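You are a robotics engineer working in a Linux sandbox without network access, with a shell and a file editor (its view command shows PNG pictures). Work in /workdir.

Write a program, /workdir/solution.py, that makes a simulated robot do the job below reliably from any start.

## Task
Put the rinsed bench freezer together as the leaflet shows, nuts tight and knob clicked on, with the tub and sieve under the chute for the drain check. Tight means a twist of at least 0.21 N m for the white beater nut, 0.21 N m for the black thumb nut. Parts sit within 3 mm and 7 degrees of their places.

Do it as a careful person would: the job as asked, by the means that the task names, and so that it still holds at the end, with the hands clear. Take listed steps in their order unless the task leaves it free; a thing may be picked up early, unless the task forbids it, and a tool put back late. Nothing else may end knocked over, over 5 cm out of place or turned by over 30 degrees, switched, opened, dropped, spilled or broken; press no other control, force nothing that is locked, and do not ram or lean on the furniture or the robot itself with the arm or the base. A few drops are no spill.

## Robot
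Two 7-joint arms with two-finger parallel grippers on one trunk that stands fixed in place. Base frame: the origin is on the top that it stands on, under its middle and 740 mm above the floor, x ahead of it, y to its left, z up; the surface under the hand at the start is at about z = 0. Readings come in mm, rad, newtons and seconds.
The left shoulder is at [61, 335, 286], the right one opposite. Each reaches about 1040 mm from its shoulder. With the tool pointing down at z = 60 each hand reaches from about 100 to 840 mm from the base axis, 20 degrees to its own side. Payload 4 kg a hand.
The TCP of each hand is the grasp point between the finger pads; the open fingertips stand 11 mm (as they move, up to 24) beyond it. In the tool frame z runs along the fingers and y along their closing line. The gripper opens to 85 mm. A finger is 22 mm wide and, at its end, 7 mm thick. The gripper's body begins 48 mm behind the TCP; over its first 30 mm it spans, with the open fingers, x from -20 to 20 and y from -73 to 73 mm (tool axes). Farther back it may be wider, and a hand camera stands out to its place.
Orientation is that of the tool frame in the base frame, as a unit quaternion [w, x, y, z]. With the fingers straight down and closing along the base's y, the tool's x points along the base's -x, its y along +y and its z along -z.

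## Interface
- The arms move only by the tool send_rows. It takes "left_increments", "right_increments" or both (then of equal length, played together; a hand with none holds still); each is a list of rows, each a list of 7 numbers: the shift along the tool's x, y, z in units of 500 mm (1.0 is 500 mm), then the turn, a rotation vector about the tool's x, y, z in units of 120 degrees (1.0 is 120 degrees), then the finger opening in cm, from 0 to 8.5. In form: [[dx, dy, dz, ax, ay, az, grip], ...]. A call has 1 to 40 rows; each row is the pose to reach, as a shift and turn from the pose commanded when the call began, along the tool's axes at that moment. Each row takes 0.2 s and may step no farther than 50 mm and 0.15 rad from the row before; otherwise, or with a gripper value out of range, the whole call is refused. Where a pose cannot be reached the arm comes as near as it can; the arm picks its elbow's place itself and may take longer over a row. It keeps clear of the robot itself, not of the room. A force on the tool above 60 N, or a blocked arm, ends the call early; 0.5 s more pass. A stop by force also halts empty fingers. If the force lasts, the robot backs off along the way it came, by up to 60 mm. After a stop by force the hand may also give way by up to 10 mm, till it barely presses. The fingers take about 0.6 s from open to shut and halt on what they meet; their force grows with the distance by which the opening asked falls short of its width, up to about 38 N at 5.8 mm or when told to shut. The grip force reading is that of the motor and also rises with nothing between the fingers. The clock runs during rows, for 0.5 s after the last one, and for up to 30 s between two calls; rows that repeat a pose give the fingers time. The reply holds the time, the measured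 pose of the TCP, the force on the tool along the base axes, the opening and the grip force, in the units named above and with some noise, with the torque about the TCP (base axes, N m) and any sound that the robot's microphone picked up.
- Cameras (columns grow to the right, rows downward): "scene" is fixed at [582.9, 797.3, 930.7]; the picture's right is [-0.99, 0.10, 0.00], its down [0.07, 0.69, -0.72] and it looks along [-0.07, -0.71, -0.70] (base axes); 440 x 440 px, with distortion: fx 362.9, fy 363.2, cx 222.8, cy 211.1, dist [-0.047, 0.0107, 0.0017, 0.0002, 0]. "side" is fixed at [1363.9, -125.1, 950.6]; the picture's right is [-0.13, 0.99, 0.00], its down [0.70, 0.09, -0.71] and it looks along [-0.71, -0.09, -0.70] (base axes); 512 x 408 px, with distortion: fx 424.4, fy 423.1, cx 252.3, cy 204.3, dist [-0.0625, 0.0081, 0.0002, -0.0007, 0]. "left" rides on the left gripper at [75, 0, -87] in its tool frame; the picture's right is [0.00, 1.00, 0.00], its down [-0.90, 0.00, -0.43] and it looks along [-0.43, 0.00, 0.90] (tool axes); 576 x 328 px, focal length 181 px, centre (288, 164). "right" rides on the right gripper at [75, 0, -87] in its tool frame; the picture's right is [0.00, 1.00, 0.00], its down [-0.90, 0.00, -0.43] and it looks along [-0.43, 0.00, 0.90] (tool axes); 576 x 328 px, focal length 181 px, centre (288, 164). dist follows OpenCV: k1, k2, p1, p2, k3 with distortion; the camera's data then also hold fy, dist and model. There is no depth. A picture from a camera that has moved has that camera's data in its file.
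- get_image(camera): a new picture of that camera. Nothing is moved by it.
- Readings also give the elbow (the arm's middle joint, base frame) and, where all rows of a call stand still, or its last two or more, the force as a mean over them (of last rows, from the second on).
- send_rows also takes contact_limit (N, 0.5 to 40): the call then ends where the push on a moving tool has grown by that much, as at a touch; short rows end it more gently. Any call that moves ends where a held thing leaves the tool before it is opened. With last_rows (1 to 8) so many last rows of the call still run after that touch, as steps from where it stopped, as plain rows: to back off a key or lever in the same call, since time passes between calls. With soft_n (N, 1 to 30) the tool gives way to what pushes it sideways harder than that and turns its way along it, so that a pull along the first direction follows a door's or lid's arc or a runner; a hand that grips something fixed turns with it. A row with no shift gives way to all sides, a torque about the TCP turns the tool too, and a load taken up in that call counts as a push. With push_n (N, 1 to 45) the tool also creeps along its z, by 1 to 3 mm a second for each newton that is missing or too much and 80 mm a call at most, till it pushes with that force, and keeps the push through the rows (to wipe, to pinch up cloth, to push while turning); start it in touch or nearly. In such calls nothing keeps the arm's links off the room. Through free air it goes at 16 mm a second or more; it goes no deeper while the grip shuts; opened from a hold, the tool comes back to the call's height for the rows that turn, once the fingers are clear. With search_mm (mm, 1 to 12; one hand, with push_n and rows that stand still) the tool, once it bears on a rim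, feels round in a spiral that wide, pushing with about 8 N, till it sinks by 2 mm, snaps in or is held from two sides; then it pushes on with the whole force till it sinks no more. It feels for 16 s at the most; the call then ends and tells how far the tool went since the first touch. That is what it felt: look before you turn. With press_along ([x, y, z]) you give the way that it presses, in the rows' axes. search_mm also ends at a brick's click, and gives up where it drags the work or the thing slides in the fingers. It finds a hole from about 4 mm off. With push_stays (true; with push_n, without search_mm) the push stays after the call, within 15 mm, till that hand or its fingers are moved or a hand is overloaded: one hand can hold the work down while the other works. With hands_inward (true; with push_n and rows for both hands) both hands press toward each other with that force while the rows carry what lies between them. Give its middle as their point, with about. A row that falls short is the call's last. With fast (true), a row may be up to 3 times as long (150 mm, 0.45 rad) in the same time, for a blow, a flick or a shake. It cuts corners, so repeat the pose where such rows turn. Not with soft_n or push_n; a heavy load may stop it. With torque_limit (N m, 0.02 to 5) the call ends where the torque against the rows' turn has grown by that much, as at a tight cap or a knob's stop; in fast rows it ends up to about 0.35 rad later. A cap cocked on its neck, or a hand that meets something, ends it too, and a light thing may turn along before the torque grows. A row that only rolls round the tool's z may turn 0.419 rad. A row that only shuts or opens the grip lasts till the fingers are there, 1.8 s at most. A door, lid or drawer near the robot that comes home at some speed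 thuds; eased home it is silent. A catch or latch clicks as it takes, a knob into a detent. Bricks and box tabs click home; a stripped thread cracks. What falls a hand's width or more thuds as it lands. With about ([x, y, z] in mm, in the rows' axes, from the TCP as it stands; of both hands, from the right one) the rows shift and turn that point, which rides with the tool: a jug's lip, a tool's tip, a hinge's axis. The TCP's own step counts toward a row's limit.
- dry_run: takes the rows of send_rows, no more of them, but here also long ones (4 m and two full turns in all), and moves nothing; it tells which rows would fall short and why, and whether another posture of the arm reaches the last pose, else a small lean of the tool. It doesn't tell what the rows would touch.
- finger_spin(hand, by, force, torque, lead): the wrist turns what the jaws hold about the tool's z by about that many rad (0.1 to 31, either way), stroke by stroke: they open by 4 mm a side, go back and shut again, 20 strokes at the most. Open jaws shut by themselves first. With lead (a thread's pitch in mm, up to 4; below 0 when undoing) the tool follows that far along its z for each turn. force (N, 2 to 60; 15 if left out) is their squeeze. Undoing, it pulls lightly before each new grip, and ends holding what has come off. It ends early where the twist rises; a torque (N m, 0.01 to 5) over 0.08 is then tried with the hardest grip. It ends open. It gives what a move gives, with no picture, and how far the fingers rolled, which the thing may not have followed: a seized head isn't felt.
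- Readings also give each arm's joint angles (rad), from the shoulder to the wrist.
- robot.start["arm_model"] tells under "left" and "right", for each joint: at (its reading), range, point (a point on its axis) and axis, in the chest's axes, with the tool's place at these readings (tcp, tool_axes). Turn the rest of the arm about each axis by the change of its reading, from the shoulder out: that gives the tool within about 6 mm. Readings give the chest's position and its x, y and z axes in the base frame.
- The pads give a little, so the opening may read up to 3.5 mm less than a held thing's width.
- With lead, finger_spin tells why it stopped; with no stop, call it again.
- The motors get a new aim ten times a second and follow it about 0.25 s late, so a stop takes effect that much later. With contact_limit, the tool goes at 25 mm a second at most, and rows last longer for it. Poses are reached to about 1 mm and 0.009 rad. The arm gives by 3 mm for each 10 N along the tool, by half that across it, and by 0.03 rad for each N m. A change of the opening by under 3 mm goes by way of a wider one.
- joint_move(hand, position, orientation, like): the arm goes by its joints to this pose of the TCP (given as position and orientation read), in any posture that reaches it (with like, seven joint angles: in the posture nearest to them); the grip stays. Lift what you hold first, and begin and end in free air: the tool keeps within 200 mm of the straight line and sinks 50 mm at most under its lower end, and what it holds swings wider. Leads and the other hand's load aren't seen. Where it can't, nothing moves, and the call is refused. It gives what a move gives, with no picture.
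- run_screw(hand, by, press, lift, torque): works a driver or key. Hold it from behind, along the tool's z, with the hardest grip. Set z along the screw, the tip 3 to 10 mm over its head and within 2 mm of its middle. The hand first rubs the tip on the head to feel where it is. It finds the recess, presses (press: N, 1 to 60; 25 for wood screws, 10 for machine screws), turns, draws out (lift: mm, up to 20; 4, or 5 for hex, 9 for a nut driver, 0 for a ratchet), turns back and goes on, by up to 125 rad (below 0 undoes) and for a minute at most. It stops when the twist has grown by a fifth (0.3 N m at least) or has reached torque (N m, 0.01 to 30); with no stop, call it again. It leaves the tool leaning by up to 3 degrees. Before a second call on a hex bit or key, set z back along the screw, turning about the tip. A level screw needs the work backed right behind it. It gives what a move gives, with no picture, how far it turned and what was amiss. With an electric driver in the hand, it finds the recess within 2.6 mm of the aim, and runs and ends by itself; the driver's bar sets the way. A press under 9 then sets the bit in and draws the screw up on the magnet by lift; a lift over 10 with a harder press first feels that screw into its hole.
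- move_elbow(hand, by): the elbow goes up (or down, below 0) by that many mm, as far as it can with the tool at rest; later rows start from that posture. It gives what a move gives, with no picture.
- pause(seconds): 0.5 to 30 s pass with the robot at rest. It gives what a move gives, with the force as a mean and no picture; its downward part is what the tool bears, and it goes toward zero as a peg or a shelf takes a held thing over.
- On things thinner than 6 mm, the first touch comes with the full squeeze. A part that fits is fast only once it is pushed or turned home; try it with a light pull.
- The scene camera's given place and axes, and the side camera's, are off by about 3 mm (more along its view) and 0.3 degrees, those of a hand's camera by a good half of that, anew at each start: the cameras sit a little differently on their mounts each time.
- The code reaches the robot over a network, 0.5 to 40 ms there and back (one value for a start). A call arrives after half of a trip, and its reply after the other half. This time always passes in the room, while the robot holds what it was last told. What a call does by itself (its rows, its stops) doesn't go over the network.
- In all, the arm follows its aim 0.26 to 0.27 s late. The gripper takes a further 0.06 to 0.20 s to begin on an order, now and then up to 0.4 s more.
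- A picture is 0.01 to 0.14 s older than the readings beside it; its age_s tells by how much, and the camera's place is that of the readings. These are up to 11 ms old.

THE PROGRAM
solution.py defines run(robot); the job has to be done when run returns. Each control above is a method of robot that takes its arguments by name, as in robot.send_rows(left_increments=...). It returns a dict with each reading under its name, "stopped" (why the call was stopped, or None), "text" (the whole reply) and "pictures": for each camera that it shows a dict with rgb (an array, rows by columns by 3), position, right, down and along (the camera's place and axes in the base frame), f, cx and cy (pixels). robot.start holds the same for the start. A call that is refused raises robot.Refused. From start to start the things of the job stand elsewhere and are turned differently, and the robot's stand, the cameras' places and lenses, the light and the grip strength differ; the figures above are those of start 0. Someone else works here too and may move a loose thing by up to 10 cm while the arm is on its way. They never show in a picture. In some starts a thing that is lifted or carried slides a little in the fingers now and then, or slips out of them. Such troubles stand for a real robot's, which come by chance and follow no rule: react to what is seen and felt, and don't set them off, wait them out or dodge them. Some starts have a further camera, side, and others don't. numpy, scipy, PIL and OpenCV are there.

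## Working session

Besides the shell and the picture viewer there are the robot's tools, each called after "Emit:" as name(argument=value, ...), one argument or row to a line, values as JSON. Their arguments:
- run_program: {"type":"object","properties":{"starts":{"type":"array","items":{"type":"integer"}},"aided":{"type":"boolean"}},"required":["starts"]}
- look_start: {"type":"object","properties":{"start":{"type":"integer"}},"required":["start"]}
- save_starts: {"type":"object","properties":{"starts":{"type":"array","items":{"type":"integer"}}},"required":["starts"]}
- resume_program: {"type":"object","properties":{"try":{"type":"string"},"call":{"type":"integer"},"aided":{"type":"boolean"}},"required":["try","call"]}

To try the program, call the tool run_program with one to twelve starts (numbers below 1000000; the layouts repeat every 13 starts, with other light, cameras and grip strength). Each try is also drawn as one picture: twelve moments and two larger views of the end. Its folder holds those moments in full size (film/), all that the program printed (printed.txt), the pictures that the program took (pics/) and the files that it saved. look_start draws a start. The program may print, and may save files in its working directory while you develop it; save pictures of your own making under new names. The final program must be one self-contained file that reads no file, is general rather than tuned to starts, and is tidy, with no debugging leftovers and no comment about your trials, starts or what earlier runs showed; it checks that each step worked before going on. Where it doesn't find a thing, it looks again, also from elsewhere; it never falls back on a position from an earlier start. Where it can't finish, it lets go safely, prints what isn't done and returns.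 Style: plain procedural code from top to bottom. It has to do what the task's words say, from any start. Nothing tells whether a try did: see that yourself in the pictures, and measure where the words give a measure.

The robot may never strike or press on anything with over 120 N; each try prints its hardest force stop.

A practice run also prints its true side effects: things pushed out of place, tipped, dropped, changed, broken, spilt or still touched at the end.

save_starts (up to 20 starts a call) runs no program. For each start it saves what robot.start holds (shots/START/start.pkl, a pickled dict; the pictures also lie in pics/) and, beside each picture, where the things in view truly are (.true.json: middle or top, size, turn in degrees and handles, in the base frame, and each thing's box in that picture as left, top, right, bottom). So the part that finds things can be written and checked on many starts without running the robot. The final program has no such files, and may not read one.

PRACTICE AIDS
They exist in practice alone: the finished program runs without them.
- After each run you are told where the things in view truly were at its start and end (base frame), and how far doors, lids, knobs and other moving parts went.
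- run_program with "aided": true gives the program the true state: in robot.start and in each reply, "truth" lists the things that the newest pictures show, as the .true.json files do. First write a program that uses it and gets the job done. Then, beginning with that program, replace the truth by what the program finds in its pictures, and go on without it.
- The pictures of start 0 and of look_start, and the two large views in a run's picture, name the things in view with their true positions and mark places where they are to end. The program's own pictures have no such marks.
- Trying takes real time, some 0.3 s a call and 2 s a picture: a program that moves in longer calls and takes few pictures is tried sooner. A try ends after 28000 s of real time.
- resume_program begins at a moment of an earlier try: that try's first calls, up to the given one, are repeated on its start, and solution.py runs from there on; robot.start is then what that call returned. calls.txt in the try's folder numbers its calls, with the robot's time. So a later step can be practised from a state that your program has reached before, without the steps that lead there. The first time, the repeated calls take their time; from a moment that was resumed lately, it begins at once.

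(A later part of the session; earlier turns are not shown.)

```bash
cd /workdir; sed -e 's/stopped in row . (.* hand): the force on the tool changed by as much as was asked; the commanded pose now lies on the row.s line, as far along as the tool got/TOUCH/' runs/013_start7/printed.txt | cut -c1-250 | grep -v -E 'in hand|seen|down None' | sed -n '16,200p'
```

```text
[146] hopper right lean 0.0 rolls -4.78 -2.15 80.4 cpu 0.04
[154]   shut 55.9 21.2 [-0.7, 0.6, 0.2]
[157]   lifted None 55.9 [-0.3, 0.6, -0.3] [0.0, -0.02, 0.02]
[162]   hover [0.05 0.55] 205.8 0.3 F [0.4, -0.2, -0.4] [-0.04, 0.04, 0.0] w 55.9
[162]   truth [([319.0, -250.0, 235.0], -180.0, 0, [205.0, 264.0])]
[163]   lower 170 he force on the tool changed [0.51 0.55] 186.2 0.1 F [0.3, 0.2, 0.9] [-0.01, -0.02, 0.0] w 55.9 0
[163]   truth [([320.0, -250.0, 215.0], -180.0, 0, [186.0, 244.0])]
[170]   done None [-35.69  -0.01 186.31   0.31   0.12  14.85] 0.77 [([320.0, -250.0, 215.0], 0, [186.0, 244.0])]
[170] STATE 136 hopper
[170] guard right lean 0.0 rolls 2.82 27.85 33 cpu 0.84
[179]   shut 12.2 20.6 [-0.5, -0.2, 0.1]
[182]   lifted None 12.2 [-0.2, 0.4, -0.5] [0.04, -0.01, -0.04]
[188]   hover [-0.35 -0.26] 249.7 0.2 F [-0.8, 0.4, 0.1] [-0.03, -0.01, 0.0] w 12.2
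[188]   truth [([319.0, -250.0, 261.0], -60.0, 0, [250.0, 272.0])]
[190]   lower 190 he force on the tool changed [ 0.38 -0.92] 217.7 0.3 F [-1.2, 0.4, -0.8] [-0.01, 0.06, 0.02] w 12.2 0
[190]   truth [([320.0, -251.0, 229.0], -60.0, 0, [218.0, 240.0])]
[197]   done None [-35.71  -1.94 217.46  -0.32   0.14  44.76] 0.78 [([320.0, -251.0, 229.0], 0, [218.0, 240.0])]
[197] STATE 163 guard
[197] cover right lean 0.0 rolls 3.14 12.85 38 cpu 0.62
[206]   shut 17.7 20.8 [0.4, 0.3, 0.2]
[209]   lifted None 17.7 [0.7, -0.6, -0.3] [0.0, 0.01, 0.0]
[215]   hover [-0.12  0.6 ] 252.1 0.2 F [0.2, 0.5, 0.3] [-0.02, -0.02, 0.01] w 17.7
[215]   truth [([319.0, -249.0, 265.0], 135.0, 0, [252.0, 279.0])]
[216]   lower 225 he force on the tool changed [-0.02  0.9 ] 237.9 0.2 F [-0.4, 0.4, 0.4] [0.02, 0.0, 0.03] w 17.7 0
[216]   truth [([319.0, -249.0, 251.0], 135.0, 0, [238.0, 264.0])]
[223]   done None [-36.23   0.09 236.6   -0.14   0.33  29.96] 0.87 [([320.0, -249.0, 251.0], 0, [238.0, 264.0])]
[223] STATE 190 cover
[223] gate right lean 0.0 rolls -78.8 78.93 34 cpu 0.28
[232]   shut 11.9 20.8 [0.4, -0.3, 0.4]
[235]   lifted None 11.9 [0.0, -0.3, -1.9] [0.0, 0.0, 0.02]
[243]   hover [-0.35 -0.6 ] 174.8 0.2 F [-0.1, 0.2, -1.8] [-0.01, 0.01, -0.02] w 11.9
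[243]   truth [([469.0, -251.0, 225.0], -90.0, 0, [175.0, 275.0])]
[248]   lower 70 he force on the tool changed [ 0.11 -0.23] 90.2 0.1 F [0.8, -0.2, -2.1] [-0.03, -0.06, -0.02] w 11.9 0
[248]   truth [([468.0, -250.0, 140.0], -90.0, 0, [90.0, 190.0])]
[254]   done None [113.36  -0.24  89.56   0.16  -0.14  90.07] 0.77 [([468.0, -250.0, 140.0], 0, [90.0, 190.0])]
[254] STATE 217 gate
[254] knob right lean 0.0 rolls -3.12 78.93 47.6 cpu 0.4
[262]   shut 27.3 20.4 [0.0, 0.4, 0.7]
[266]   lifted None 27.3 [-0.4, -1.0, 1.5] [0.0, -0.01, -0.03]
[271]   hover [0.01 0.1 ] 204.2 0.1 F [-1.1, 0.6, -0.1] [-0.01, -0.01, -0.02] w 27.3
[271]   truth []
[273]   lower 165 he force on the tool changed [0.31 0.2 ] 178.2 0.1 F [0.3, -0.8, 0.4] [0.0, 0.01, -0.01] w 27.3 0
[273]   truth []
[276]   push right joints allow a turn about the tool's z of: [5.585, -2.793] [0.95 0.3 ] 178.1 0.4 F [-4.9, -0.5, 20.1] [0.06, 0.14, 0.01] w 27.3
[282]   done None [113.66  -0.5  176.61   0.39  -0.45  90.2 ] 0.61 []
[282] STATE 245 knob
[282] pan right lean 0.0 rolls 51.6 -16.11 25 cpu 0.06
[289]   shut 2.9 16.5 [0.1, 0.2, -0.1]
[292]   lifted None 2.9 [0.1, 0.7, -1.4] [-0.03, 0.06, 0.0]
[298]   hover [-0.64 -0.85] 23.1 0.2 F [0.1, 0.2, -0.6] [0.06, 0.01, -0.03] w 2.9
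[298]   truth [([547.0, -251.0, 32.0], 0.0, 1, [21.0, 43.0])]
[299]   lower 0 he force on the tool changed [ 0.46 -0.42] 4.1 0.3 F [-0.4, 0.0, 0.1] [-0.01, 0.06, 0.0] w 2.9 0
[299]   truth [([548.0, -250.0, 14.0], 0.0, 0, [4.0, 24.0])]
[306]   done None [192.34  -0.59   4.27  -0.02   0.43  -0.23] 0.77 [([548.0, -250.0, 14.0], 0, [4.0, 24.0])]
[306] STATE 272 pan
[306] tub right lean 9.0 rolls 1.22 1.59 26.4 cpu 0.06
[312]   shut 5.6 18.6 [-0.8, 0.3, 1.3]
[316]   lifted None 5.1 [0.1, 0.3, -0.4] [0.01, -0.02, 0.02]
[320]   hover [0.  0.7] 32.6 0.2 F [-0.5, -0.1, -0.9] [0.0, 0.0, 0.0] w 5.1
[320]   truth [([546.0, -252.0, 57.0], 31.0, 3, [27.0, 87.0])]
[322]   lower 0 he force on the tool changed [ 1.89 -0.35] 7.8 0.4 F [-0.3, -0.4, 2.0] [0.1, -0.02, -0.03] w 5.1 0
[322]   truth [([547.0, -252.0, 35.0], 31.0, 0, [8.0, 62.0])]
[328]   done None [191.96  -1.94   9.07   0.1   -0.08 -90.2 ] 0.8 [([547.0, -252.0, 35.0], 0, [8.0, 61.0])]
[328] STATE 299 tub
[328] sieve right lean 0.0 rolls 28.46 73.31 35.4 cpu 0.02
[336]   shut 13.9 20.1 [-0.6, 0.7, -0.2]
[339]   lifted None 13.9 [-0.8, -0.1, 0.2] [0.03, 0.0, -0.04]
[344]   hover [0.21 0.12] 68.1 0.3 F [0.9, 0.2, -0.4] [0.04, 0.03, -0.01] w 13.9
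[344]   truth [([546.0, -215.0, 86.0], 90.0, 0, [68.0, 104.0])]
[347]   lower 20 he force on the tool changed [0.31 0.92] 34.7 0.3 F [-0.2, 0.0, 1.4] [-0.02, 0.0, -0.01] w 13.9 0
[347]   truth [([546.0, -215.0, 53.0], 90.0, 0, [35.0, 71.0])]
[353]   done None [190.86   1.5   35.83  -0.11   0.26  89.43] 0.66 [([547.0, -214.0, 53.0], 0, [35.0, 71.0])]
[353] STATE 326 sieve
[353] chute right lean 30.0 rolls -17.69 -7.45 68 cpu 0.39
[361]   shut 46.0 20.7 [-0.6, -0.9, 0.2]
[364]   lifted None 46.0 [0.7, -0.4, -1.4] [0.0, -0.04, -0.04]
[369]   hover [-1.56 -3.34] 91.1 0.4 F [14.7, -1.2, 2.9] [-0.05, 0.06, 0.21] w 46.0
[369]   truth [([503.0, -252.0, 110.0], 90.0, 50, [82.0, 138.0])]
[371]   lower 45 he force on the tool changed [-0.59 -3.01] 75.3 0.5 F [0.1, 0.5, 1.0] [-0.01, 0.02, 0.0] w 46.0 0
[371]   truth [([503.0, -251.0, 94.0], 90.0, 51, [66.0, 122.0])]
[382]   search right joints allow a turn about the tool's z of: [3.491, -3.84] / the right tool went since the first touch: [7.8, -2.2, -0.8] [ -3.06 -10.88] 74.3 0.7 F [-0.5, 0.0, 6.3] [-0.12, 0.1, -0.02] w 46.0
[383]   lower 45 he force on the tool changed [ -3.35 -11.18] 74.5 0.7 F [0.3, 0.8, 3.2] [-0.08, 0.03, -0.02] w 46.0 0
[390]   done None [161.55  -1.04  72.88  -0.87   0.03  90.25] 0.39 [([524.0, -257.0, 80.0], 9, [59.0, 101.0])]
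[390] STATE 357 chute
```

```bash
cd /workdir; ls; wc -l src/*.py; cat mk.sh; cat dev_head.py; cat tools/kept.py tools/lib.py
```

```text
__pycache__
dev_head.py
ex1.py
ex2.py
ex3.py
ex4.py
ex5.py
ex6.py
ex7.py
ex7a.py
ex7b.py
ex7c.py
mk.sh
pics
runs
shots
solution.py
src
start0
tools
v004.pkl
v005.pkl
v007.pkl
v008.pkl
view
w004.pkl
w007.pkl
wall.pkl
  213 src/10_shapes.py
  211 src/20_motion.py
  162 src/30_vision.py
   88 src/35_find.py
  100 src/40_plan.py
   72 src/50_survey.py
  846 total
#!/bin/bash
cd /workdir; cat src/[0-8]*.py dev_head.py "$@" > solution.py; python3 -m py_compile solution.py
import pickle, time
np.set_printoptions(suppress=True, precision=2, linewidth=170)
def log(*a):
    print(f"[{job['time_s']:.0f}]", *[round(float(x), 2) if isinstance(x, (float, np.floating)) else x for x in a], flush=True)
def slim(v):
    return {**{k: x for k, x in v.items() if k != 'colours'}, 'image': v['image'].astype(np.float16)}
def dump(name, obj):
    pickle.dump(obj, open(name, 'wb'))
KEPT = {}
def keep(label, hand, **more):
    v = look(hand); KEPT[label] = dict(view=slim(v), tool=tool(hand), width=width(hand), places=dict(places), held=dict(held), **more)
    dump('kept.pkl', KEPT); return v
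NAMES = {'shaft seal': 'seal', 'lid gasket': 'gasket', 'small beater': 'beater', 'barrel lid': 'lid', 'feed hopper': 'hopper', 'finger guard': 'guard', 'hopper cover': 'cover', 'outlet gate': 'gate', 'drip pan': 'pan', 'drain tub': 'tub', 'small sieve': 'sieve', 'outlet chute': 'chute', 'white beater nut': 'white nut', 'black thumb nut': 'black nut', 'scraper': 'scraper', 'red knob': 'knob'}
def true_places(truth):
    out = {}
    for t in truth:
        k = NAMES.get(t['name'])
        if k is None: continue
        P = at(*t['centre'][:2], 8 if k in ('scraper', 'gate') else 0, t['yaw'])
        if k == 'sieve': P = P @ at(-34.5)
        if k in ('scraper', 'black nut'): k += ' 2' if k + ' 1' in out else ' 1'
        out[k] = P
    if 'gate' in out: out['rack'] = raised(out['gate'], -8)
    return out
def extra(reply):
    return ' / '.join(l for l in reply['text'].split('\n') if not l.startswith(('left_', 'right_', 'chest', 'time_s')))
COUNT = [0]
_call = call
def call(control, **arguments):
    COUNT[0] += 1
    return _call(control, **arguments)
def save_state(tag=''):
    dump(f'state_{COUNT[0]}.pkl', dict(places=places, freezer=freezer, mounts=mounts, tints=tints, held=held, openings=openings, aims=aims, arm_model=job['arm_model'], more=MORE)); log('STATE', COUNT[0], tag)
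MORE = {}
def load_state(robot, folder, n):
    s = pickle.load(open(f'/workdir/runs/{folder}/state_{n}.pkl', 'rb')); COUNT[0] = n
    job.update(robot.start, robot=robot, arm_model=s.pop('arm_model')); MORE.update(s.pop('more'))
    for k, v in s.items(): globals()[k].update(v)
    call('pause', seconds=0.5)
exec(open('/workdir/tools/lib.py').read())
def loadk(run):
    K=pickle.load(open(f'/workdir/runs/{run}/kept.pkl','rb'))
    for k in K.values(): k['view']['image']=k['view']['image'].astype(np.float32)
    return K
def crop(k,x0=168,x1=408,y0=60,y1=270): return (255*(k['view']['image'][y0:y1,x0:x1].clip(0,255)/255)**.75).astype(np.uint8)
import sys,time,pickle,glob,json,os
sys.path.insert(0,'/workdir/tools')
for _f in sorted(glob.glob('/workdir/src/[0-8]*.py')): exec(compile(open(_f).read(),_f,'exec'))
np.set_printoptions(suppress=True,precision=2,linewidth=160)
from geo import grid
def overlay(view,name,pose,size=360,r=None,gamma=.75):
    E=edges_seen(view,name,pose);c=project(view,apply(pose,hull_points(shape_of(name),20)))
    mid=(c.max(0)+c.min(0))/2;r=r or (c.max(0)-c.min(0)).max()/2+8
    s=size/(2*r);A=np.array([[s,0,size/2-s*mid[0]],[0,s,size/2-s*mid[1]]])
    im=cv2.warpAffine(view['image'],A,(size,size),flags=cv2.INTER_CUBIC).clip(0,255);im=(255*(im/255.)**gamma).astype(np.uint8)
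    for p in project(view,apply(pose,E[:,:3]))@A[:,:2].T+A[:,2]:
        if np.abs(p).max()<1e4: cv2.circle(im,(int(p[0]*16),int(p[1]*16)),16,(255,0,255),-1,cv2.LINE_AA,4)
    return im
PAL={'green':(0,110,0),'blue':(0,0,255),'red':(255,0,0),'orange':(255,140,0),'yellow':(255,255,0),'black':(110,0,110),'steel':(120,120,120),'white':(135,135,135)}
def classes(v):
    return (sum(m[...,None]*np.array(PAL[k]) for k,m in colours_of(v).items()).clip(0,255)*(0.3+0.7*v['free'][...,None])).astype(np.uint8)
```

```bash
cd /workdir; cat src/10_shapes.py src/20_motion.py
```

```text
"""Puts the bench freezer together in the leaflet's order.

Lengths are in mm and angles in degrees. A pose is a 4 x 4 matrix in the base frame. Every thing has
its own frame, with the origin under its middle and z up; the freezer's lies under the barrel's
axis, with x toward the outlet.
"""
import cv2
import numpy as np
from scipy.spatial.transform import Rotation

# ---------------------------------------------------------------- poses

inv = np.linalg.inv
norm = np.linalg.norm


def at(x=0.0, y=0.0, z=0.0, yaw=0.0):
    return moved([x, y, z, 0, 0, yaw])


def moved(step):
    """The pose that shifts by step[:3] and turns by the rotation vector step[3:]."""
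    pose = np.eye(4)
    pose[:3, :3] = Rotation.from_rotvec(step[3:], degrees=True).as_matrix()
    pose[:3, 3] = step[:3]
    return pose


def step_of(pose):
    return np.r_[pose[:3, 3], Rotation.from_matrix(pose[:3, :3]).as_rotvec(degrees=True)]


def gap(first, second):
    """Distance and angle between two poses."""
    step = step_of(inv(first) @ second)
    return norm(step[:3]), norm(step[3:])


def apply(pose, points):
    return np.asarray(points, float) @ pose[:3, :3].T + pose[:3, 3]


def yaw_of(pose):
    return np.degrees(np.arctan2(pose[1, 0], pose[0, 0]))


def tilt_of(pose):
    return np.degrees(np.arccos(min(1.0, pose[2, 2])))


def wrap(angle):
    return (angle + 180) % 360 - 180


def raised(pose, height):
    return at(z=height) @ pose


def backed(pose, distance):
    """A tool pose drawn back along the fingers."""
    return pose @ at(z=-distance)


DOWN = np.diag([1.0, -1, -1, 1])  # fingers down, the hand's camera toward +x

# ---------------------------------------------------------------- shapes
# A shape is a list of upright prisms, solid or hollow. Each says which of its edges show in a
# picture: none, those of its top, or all.

NONE, TOP, ALL = 0, 1, 2
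SOLID = 1000.0


def box(x0, x1, y0, y1, z0, z1, edges=ALL, wall=SOLID):
    return [(x0 + x1) / 2, (y0 + y1) / 2, abs(x1 - x0) / 2, abs(y1 - y0) / 2, 0, wall, z0, z1, edges]


def disc(radius, z0, z1, edges=ALL, bore=0, x=0, y=0):
    return [x, y, 0, 0, radius, radius - bore if bore else SOLID, z0, z1, edges]


def pair(prism, axis):
    """A prism and its mirror image along x or y."""
    other = list(prism)
    other['xy'.index(axis)] *= -1
    return [prism, other]


SHAPES = {name: np.array(prisms, float) for name, prisms in {
    'freezer': [
        box(-148.4, 94.4, -110.1, 110.1, 0, 167.8, TOP, wall=15),
        box(-138.8, -93.2, -94.7, 94.7, 167.8, 168.7, TOP),  # label
        box(-145, -63, -105, 105, 0, 167.8, NONE), box(63, 90, -105, 105, 0, 167.8, NONE),
        *pair(box(-65, 65, 63, 105, 0, 167.8, NONE), 'y'), disc(90, 0, 167.8, NONE, bore=63),
        disc(67.5, 167.8, 176.3, TOP, bore=62.7),  # neck
        disc(63, 0, 95, NONE), disc(6, 95, 162, NONE),  # floor and shaft
        *pair(disc(4, 167.8, 200, NONE, x=19.7, y=91), 'y'),  # studs
        box(94, 121, -27, 27, 85, 149.5, NONE),  # gate guide
        *pair(box(94, 138, 25, 39.5, 74, 82, NONE), 'y'),
        *pair(disc(2.5, 82, 100.5, NONE, x=131.2, y=32), 'y'),  # chute pins
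        box(94, 251.7, -75, 75, 0, 5.5, NONE)],
    'seal': [disc(12.6, 0, 12, bore=8.3)],
    'gasket': [disc(77, 0, 10, bore=68.8)],
    'beater': [
        box(-11.1, 11.1, -13.4, 13.4, 0, 52, TOP, wall=6.6),
        *pair(box(33.9, 50.1, -7.4, 7.4, 10, 40, TOP, wall=3.3), 'x'),
        *pair(box(11, 34, -2, 2, 10, 36, NONE), 'x'), *pair(box(-2, 2, 13, 53.7, 10, 24, TOP), 'y')],
    'scraper': [
        box(-12.3, 4.3, -6, 6, 46, 66.5), box(-12, -2, -3.7, 3.7, 0, 46),
        box(-2, 12.3, -1.5, 1.5, 0, 46, NONE)],
    'rack': [
        box(-144, 35, -25, 25, 0, 8, TOP), box(-25, 25, -7, 7, 8, 29, NONE),
        box(-80.4, -46.4, -9.5, 9.5, 8, 29, NONE), box(-134.4, -100.4, -9.5, 9.5, 8, 29, NONE)],
    'gate': [box(-20.5, 20.5, -3, 3, 0, 76), box(-20.5, 20.5, -6, 6, 76, 88), disc(5, 88, 100, TOP)],
    'white nut': [disc(13.7, 0, 18, bore=3.2)],
    'black nut': [disc(13.6, 0, 18, bore=4)],
    'knob': [disc(12.8, 0, 23)],
    'lid': [
        disc(78.1, 0, 6), *pair(disc(14, 0, 6, bore=4.55, x=91.1, y=-20), 'x'),
        *pair(box(70, 86, -31, -9, 0, 6, NONE), 'x'), disc(21.5, 6, 24, bore=18.8, y=36.6)],
    'hopper': [disc(29.2, 28, 58, TOP, bore=25.2), disc(24, 18, 28, NONE), disc(18, 0, 18, NONE)],
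    'guard': [disc(25, 0, 5, TOP, bore=18.6), disc(5.5, 0, 22, TOP)],
    'cover': [disc(29.4, 3, 8), disc(8, 8, 26, NONE), disc(24, 0, 3, NONE)],
    'pan': [
        box(-52.2, 52.2, -62.1, 62.1, 0, 20, wall=3), disc(41.9, 3, 9.4, TOP, bore=38.9),
        box(-50, 50, -60, 60, 0, 3, NONE)],
    'tub': [
        disc(46.1, 48, 53.1, TOP, bore=41.7), disc(43.5, 38, 48, NONE, bore=40),
        disc(41.5, 22, 38, NONE, bore=38), disc(39, 0, 22, NONE)],
    'sieve': [disc(48.5, 28, 31.4, TOP, bore=39.7), disc(37, 0, 28, NONE), box(48, 117.6, -6.7, 6.7, 28, 35)],
    'chute': [
        *pair(disc(7.15, 21, 26, TOP, bore=3.15, x=32, y=16.3), 'x'),
        *pair(box(19.9, 23, -11.7, 25.2, 8, 27.7, TOP), 'x'),
        *pair(box(19.9, 23, -24, -11.7, 0, 22, NONE), 'x'), box(-20, 20, -24, 25, 0, 10, NONE)],
    'leaflet': [box(-16 * k - 16, -16 * k, -212, 212, 0, 30 * k + 30, NONE) for k in range(9)],
    'stand': [disc(58, 0, 110, NONE), box(-130, 35, -35, 35, 0, 130, NONE), disc(30, 0, 900, NONE, x=-95)],
}.items()}


def kind_of(name):
    return name.rstrip(' 12')


def shape_of(name):
    return SHAPES[kind_of(name)]


def tip_of(opening):
    """How far the fingertips stand beyond the TCP."""
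    return np.sqrt(57.5 ** 2 - (opening / 2 - 5.5) ** 2) - 33


def hand_shape(opening):
    """The gripper and wrist in the tool frame; the fingers come first."""
    tip, inner = tip_of(opening), opening / 2
    knuckle = 64 + opening / 8
    middle = (inner + 32 + knuckle) / 2
    return np.array([
        *pair(box(-11, 11, inner, inner + 7.5, tip - 38, tip), 'y'),
        *pair(box(-11, 11, inner + 7, inner + 12.5, tip - 41, tip - 4), 'y'),
        *pair(box(-14, 14, inner, inner + 32, tip - 56, tip - 42), 'y'),
        *pair(box(-18, 18, inner / 2, middle, tip - 76, tip - 56), 'y'),
        box(-20, 20, -knuckle, knuckle, -95, tip - 76), box(-19, 19, -26, 26, -95, -48),
        box(-56, -30, -19, 19, -122, -84), box(40, 101, -17, 17, -122, -82),
        box(30, 82, -48, 48, -168, -133), disc(40, -200, -100), disc(47, -340, -270)])


def side_distance(shape, points):
    """Distance, seen from above, of each point to each prism; below 0 inside."""
    q = np.abs(points[..., None, :2] - shape[:, :2]) - shape[:, 2:4]
    x, y = q[..., 0], q[..., 1]
    side = np.hypot(np.maximum(x, 0), np.maximum(y, 0)) + np.minimum(np.maximum(x, y), 0) - shape[:, 4]
    return np.maximum(side, -side - shape[:, 5])


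def distance(shape, points):
    """Distance of each point to a shape; below 0 inside."""
    side = side_distance(shape, points)
    up = np.maximum(shape[:, 6] - points[..., None, 2], points[..., None, 2] - shape[:, 7])
    return (np.hypot(np.maximum(side, 0), np.maximum(up, 0)) + np.minimum(np.maximum(side, up), 0)).min(-1)


def segment(start, end, spacing, margin):
    """Rows of point and direction along a straight edge."""
    start, end = np.array(start, float), np.array(end, float)
    length = norm(end - start)
    margin = min(margin, length / 2)
    along = np.linspace(margin, length - margin, int((length - 2 * margin) / spacing) + 2)[:, None]
    way = (end - start) / length
    return np.c_[start + along * way, np.tile(way, (len(along), 1))]


def outline(prism, inset, z, spacing, margin=0.0):
    """Rows of point and direction round a prism at the height z."""
    x, y, half_x, half_y, radius = prism[:5]
    if radius:
        radius = radius - inset
        turn = np.linspace(0, 2 * np.pi, max(10, int(6.3 * radius / spacing)), endpoint=False)
        cos, sin = np.cos(turn), np.sin(turn)
        return np.c_[x + radius * cos, y + radius * sin, z + 0 * turn, -sin, cos, 0 * turn]
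    corners = [(x + i * (half_x - inset), y + j * (half_y - inset), z)
               for i, j in ((-1, -1), (1, -1), (1, 1), (-1, 1))]
    return np.vstack([segment(corners[k - 1], corners[k], spacing, margin) for k in range(4)])


def hull_points(shape, spacing):
    return np.vstack([outline(prism, 0, z, spacing)[:, :3] for prism in shape for z in prism[6:8]])


def radius_of(shape):
    return (norm(np.abs(shape[:, :2]) + shape[:, 2:4], axis=1) + shape[:, 4]).max()


# ---------------------------------------------------------------- the arms

HANDS = ('right', 'left')
OPEN = 85.0
WRIST = 310.0  # from the TCP back to the wrist's bend
NEAR, FAR = 275.0, 724.0  # what the arm spans well from shoulder to wrist
ROLL = 150.0  # how far the camera's side may be turned from the arm's heading

job = {}  # the robot and its newest readings
aims = {}  # hand: the commanded pose
openings = {}  # hand: the commanded opening
places = {}  # thing: its pose, for all that are not in a hand
held = {}  # hand: the thing in it and that thing's pose in the tool frame


class Trouble(Exception):
    """A step went wrong."""


def call(control, **arguments):
    reply = getattr(job['robot'], control)(**arguments)
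    job.update(reply)
    return reply


def tool(hand):
    w, x, y, z = job[hand + '_orientation']
    pose = at(*job[hand + '_position'])
    pose[:3, :3] = Rotation.from_quat([x, y, z, w]).as_matrix()
    return pose


def width(hand):
    return job[hand + '_width']


def shoulder(hand):
    points = job['arm_model'][hand]['point']
    return np.r_[points[0][:2], points[1][2]] + job['chest position']


def heading(hand, point):
    way = np.asarray(point)[:2] - shoulder(hand)[:2]
    return np.degrees(np.arctan2(way[1], way[0]))


def wrist_of(pose):
    return apply(pose, [0, 0, -WRIST])


def roll_of(hand, pose):
    """How far the camera's side of the hand is turned from the arm's heading."""
    return wrap(np.degrees(np.arctan2(pose[0, 1], -pose[1, 1])) - heading(hand, wrist_of(pose)))


def strain(hand, pose):
    """By how many mm a pose lies outside of what the arm spans well; below 0 inside."""
    way = wrist_of(pose) - shoulder(hand)
    return max(norm(way) - FAR, NEAR - norm(way), 200 - norm(way[:2]))


def within_reach(hand, pose):
    """The pose, leaned about the TCP as far as the arm needs to get there."""
    way = wrist_of(pose) - shoulder(hand)
    axis = np.array([way[1], -way[0], 0]) / norm(way[:2]) * (1 if norm(way[:2]) > 350 else -1)
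    pose = pose.copy()
    for _ in range(45):
        if strain(hand, pose) <= 0:
            break
        pose[:3, :3] = moved(np.r_[0, 0, 0, axis])[:3, :3] @ pose[:3, :3]
    return pose


def rows_along(start, poses, step):
    """Poses one row apart that lead from start through the given ones."""
    rows = []
    for pose in poses:
        change = step_of(inv(start) @ pose)
        count = int(max(norm(change[:3]) / step, norm(change[3:]) / 8.4)) + 1
        rows += [start @ moved(change * k / count) for k in range(1, count + 1)]
        start = pose
    return rows


def increments(hand, rows):
    units = np.array([500, 500, 500, 120, 120, 120])
    return {hand + '_increments': [
        [*map(float, step_of(inv(aims[hand]) @ row) / units), float(openings[hand]) / 10] for row in rows]}


def move(hand, *poses, step=48.0, **options):
    """Goes through the poses in straight lines. Returns why it ended early, or None."""
    rows = rows_along(aims[hand], poses, step)
    for first in range(0, len(rows), 40):
        batch = rows[first:first + 40]
        reply = call('send_rows', **increments(hand, batch), **options)
        ended = reply['stopped'] or ('out of reach' if 'out of reach' in reply['text'] else None)
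        off, turned = gap(tool(hand), batch[-1])
        aims[hand] = tool(hand) if ended or off > 2.5 or turned > 1 else batch[-1]
        if ended:
            return ended
    return None


def set_fingers(hand, opening):
    openings[hand] = opening
    call('send_rows', **increments(hand, [aims[hand]]))


def plain_posture(hand, pose):
    """Joint angles for about this pose, with the elbow straight over the line to the wrist."""
    way = wrist_of(pose) - shoulder(hand)
    upper, lower, span = 421.0, 314.0, np.clip(norm(way), 250, 733)
    elbow = np.pi - np.arccos((upper ** 2 + lower ** 2 - span ** 2) / (2 * upper * lower))
    lift = np.arctan2(norm(way[:2]), way[2]) - np.arcsin(lower * np.sin(elbow) / span)
    sign = 1 if hand == 'right' else -1
    return [float(angle) for angle in (
        sign * np.arctan2(way[1], way[0]), lift, 0, elbow, 0, np.pi - lift - elbow,
        sign * np.radians(roll_of(hand, pose)))]


def straighten(hand, pose):
    """Brings the arm to a pose in free air by its joints, in the plain posture."""
    x, y, z, w = map(float, Rotation.from_matrix(pose[:3, :3]).as_quat())
    try:
        call('joint_move', hand=hand, position=[*map(float, pose[:3, 3])], orientation=[w, x, y, z],
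             like=plain_posture(hand, pose))
    except job['robot'].Refused as refusal:
        print(f'The {hand} arm keeps its posture: {refusal}')
    aims[hand] = tool(hand)


def body_points(hand):
    """Points on the hand and on what it holds, in the tool frame."""
    points = hull_points(hand_shape(width(hand) if hand in held else openings[hand]), 16)
    if hand in held:
        name, grip = held[hand]
        points = np.vstack([points, apply(grip, hull_points(shape_of(name), 12))])
    return points


def lift_needed(points, margin):
    """How far points must rise to pass over the table and all on it with this margin."""
    lift = margin - points[:, 2].min()
    for name, pose in places.items():
        shape = shape_of(name)
        local = apply(inv(pose), points)
        local = local[norm(local[:, :2], axis=1) < radius_of(shape) + margin]
        over = side_distance(shape, local) < margin
        if over.any():
            lift = max(lift, (shape[:, 7] - local[:, 2:])[over].max() + margin)
    return lift


def route(hand, goal, margin=16.0):
    """Poses that swing the hand round its shoulder to the goal, no higher than is safe."""
    centre = shoulder(hand)
    ends, leans = [], []
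    for pose in (aims[hand], goal):
        yaw = heading(hand, wrist_of(pose)) + roll_of(hand, pose)
        ends.append([norm(pose[:2, 3] - centre[:2]), heading(hand, pose[:3, 3]), pose[2, 3], yaw])
        leans.append(step_of(inv(at(*pose[:3, 3], yaw) @ DOWN) @ pose))
    first, last = np.array(ends)
    change = np.abs(last - first)
    length = np.hypot(change[0], np.radians(change[1]) * max(first[0], last[0]))
    count = int(max(np.hypot(length, change[2]) / 40, np.hypot(change[3], norm(leans[1] - leans[0])) / 7.5)) + 1
    points = body_points(hand)
    poses, lifts = [], []
    for share in np.linspace(0, 1, 2 * count + 1):
        radius, head, z, yaw = first + (last - first) * share
        x, y = centre[:2] + radius * np.array([np.cos(np.radians(head)), np.sin(np.radians(head))])
        poses.append(at(x, y, z, yaw) @ DOWN @ moved(leans[0] + (leans[1] - leans[0]) * share))
        lifts.append(max(0, lift_needed(apply(within_reach(hand, poses[-1]), points), margin)))
    heights = np.array([pose[2, 3] for pose in poses]) + lifts
    apart = np.abs(np.subtract.outer(range(len(poses)), range(len(poses))))
    heights = (heights - 12 * np.maximum(apart - 2, 0)).max(1)
    poses = [within_reach(hand, raised(pose, height - pose[2, 3])) for pose, height in zip(poses, heights)]
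    return [pose for pose in poses[::2] if gap(pose, aims[hand])[0] > 1 or gap(pose, aims[hand])[1] > 1]


def park(hand):
    """Takes the hand out of the other one's way."""
    side = -1 if hand == 'right' else 1
    x, y = shoulder(hand)[:2] + [330, side * 260]
    travel(hand, at(x, y, 340, side * 38) @ DOWN)


def travel(hand, goal):
    """Takes the hand through free air to the goal."""
    other = HANDS[hand == 'right']
    side = -1 if other == 'right' else 1
    if side * (tool(other)[1, 3] - goal[1, 3]) < 330 and side * tool(other)[1, 3] < 500:
        park(other)
    for _ in range(3):
        poses = route(hand, goal)
        if not poses or gap(poses[-1], goal)[0] > 0.01 or gap(poses[-1], goal)[1] > 0.01:
            poses.append(goal)
        ended = move(hand, *poses)
        if ended not in (None, 'out of reach'):
            raise Trouble(f'the {hand} hand was stopped on its way: {ended}')
        twisted = abs(job[hand + '_joint angles'][2]) > 0.9
        if not ended and not twisted:
            return
        lift = lift_needed(apply(tool(hand), body_points(hand)), 60)
        if lift > 0:
            move(hand, within_reach(hand, raised(aims[hand], lift)))
        straighten(hand, within_reach(hand, aims[hand]))
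    if gap(tool(hand), goal)[0] > 5 and move(hand, *route(hand, goal), goal):
        raise Trouble(f'the {hand} hand does not get to {goal[:3, 3].round()}')
```

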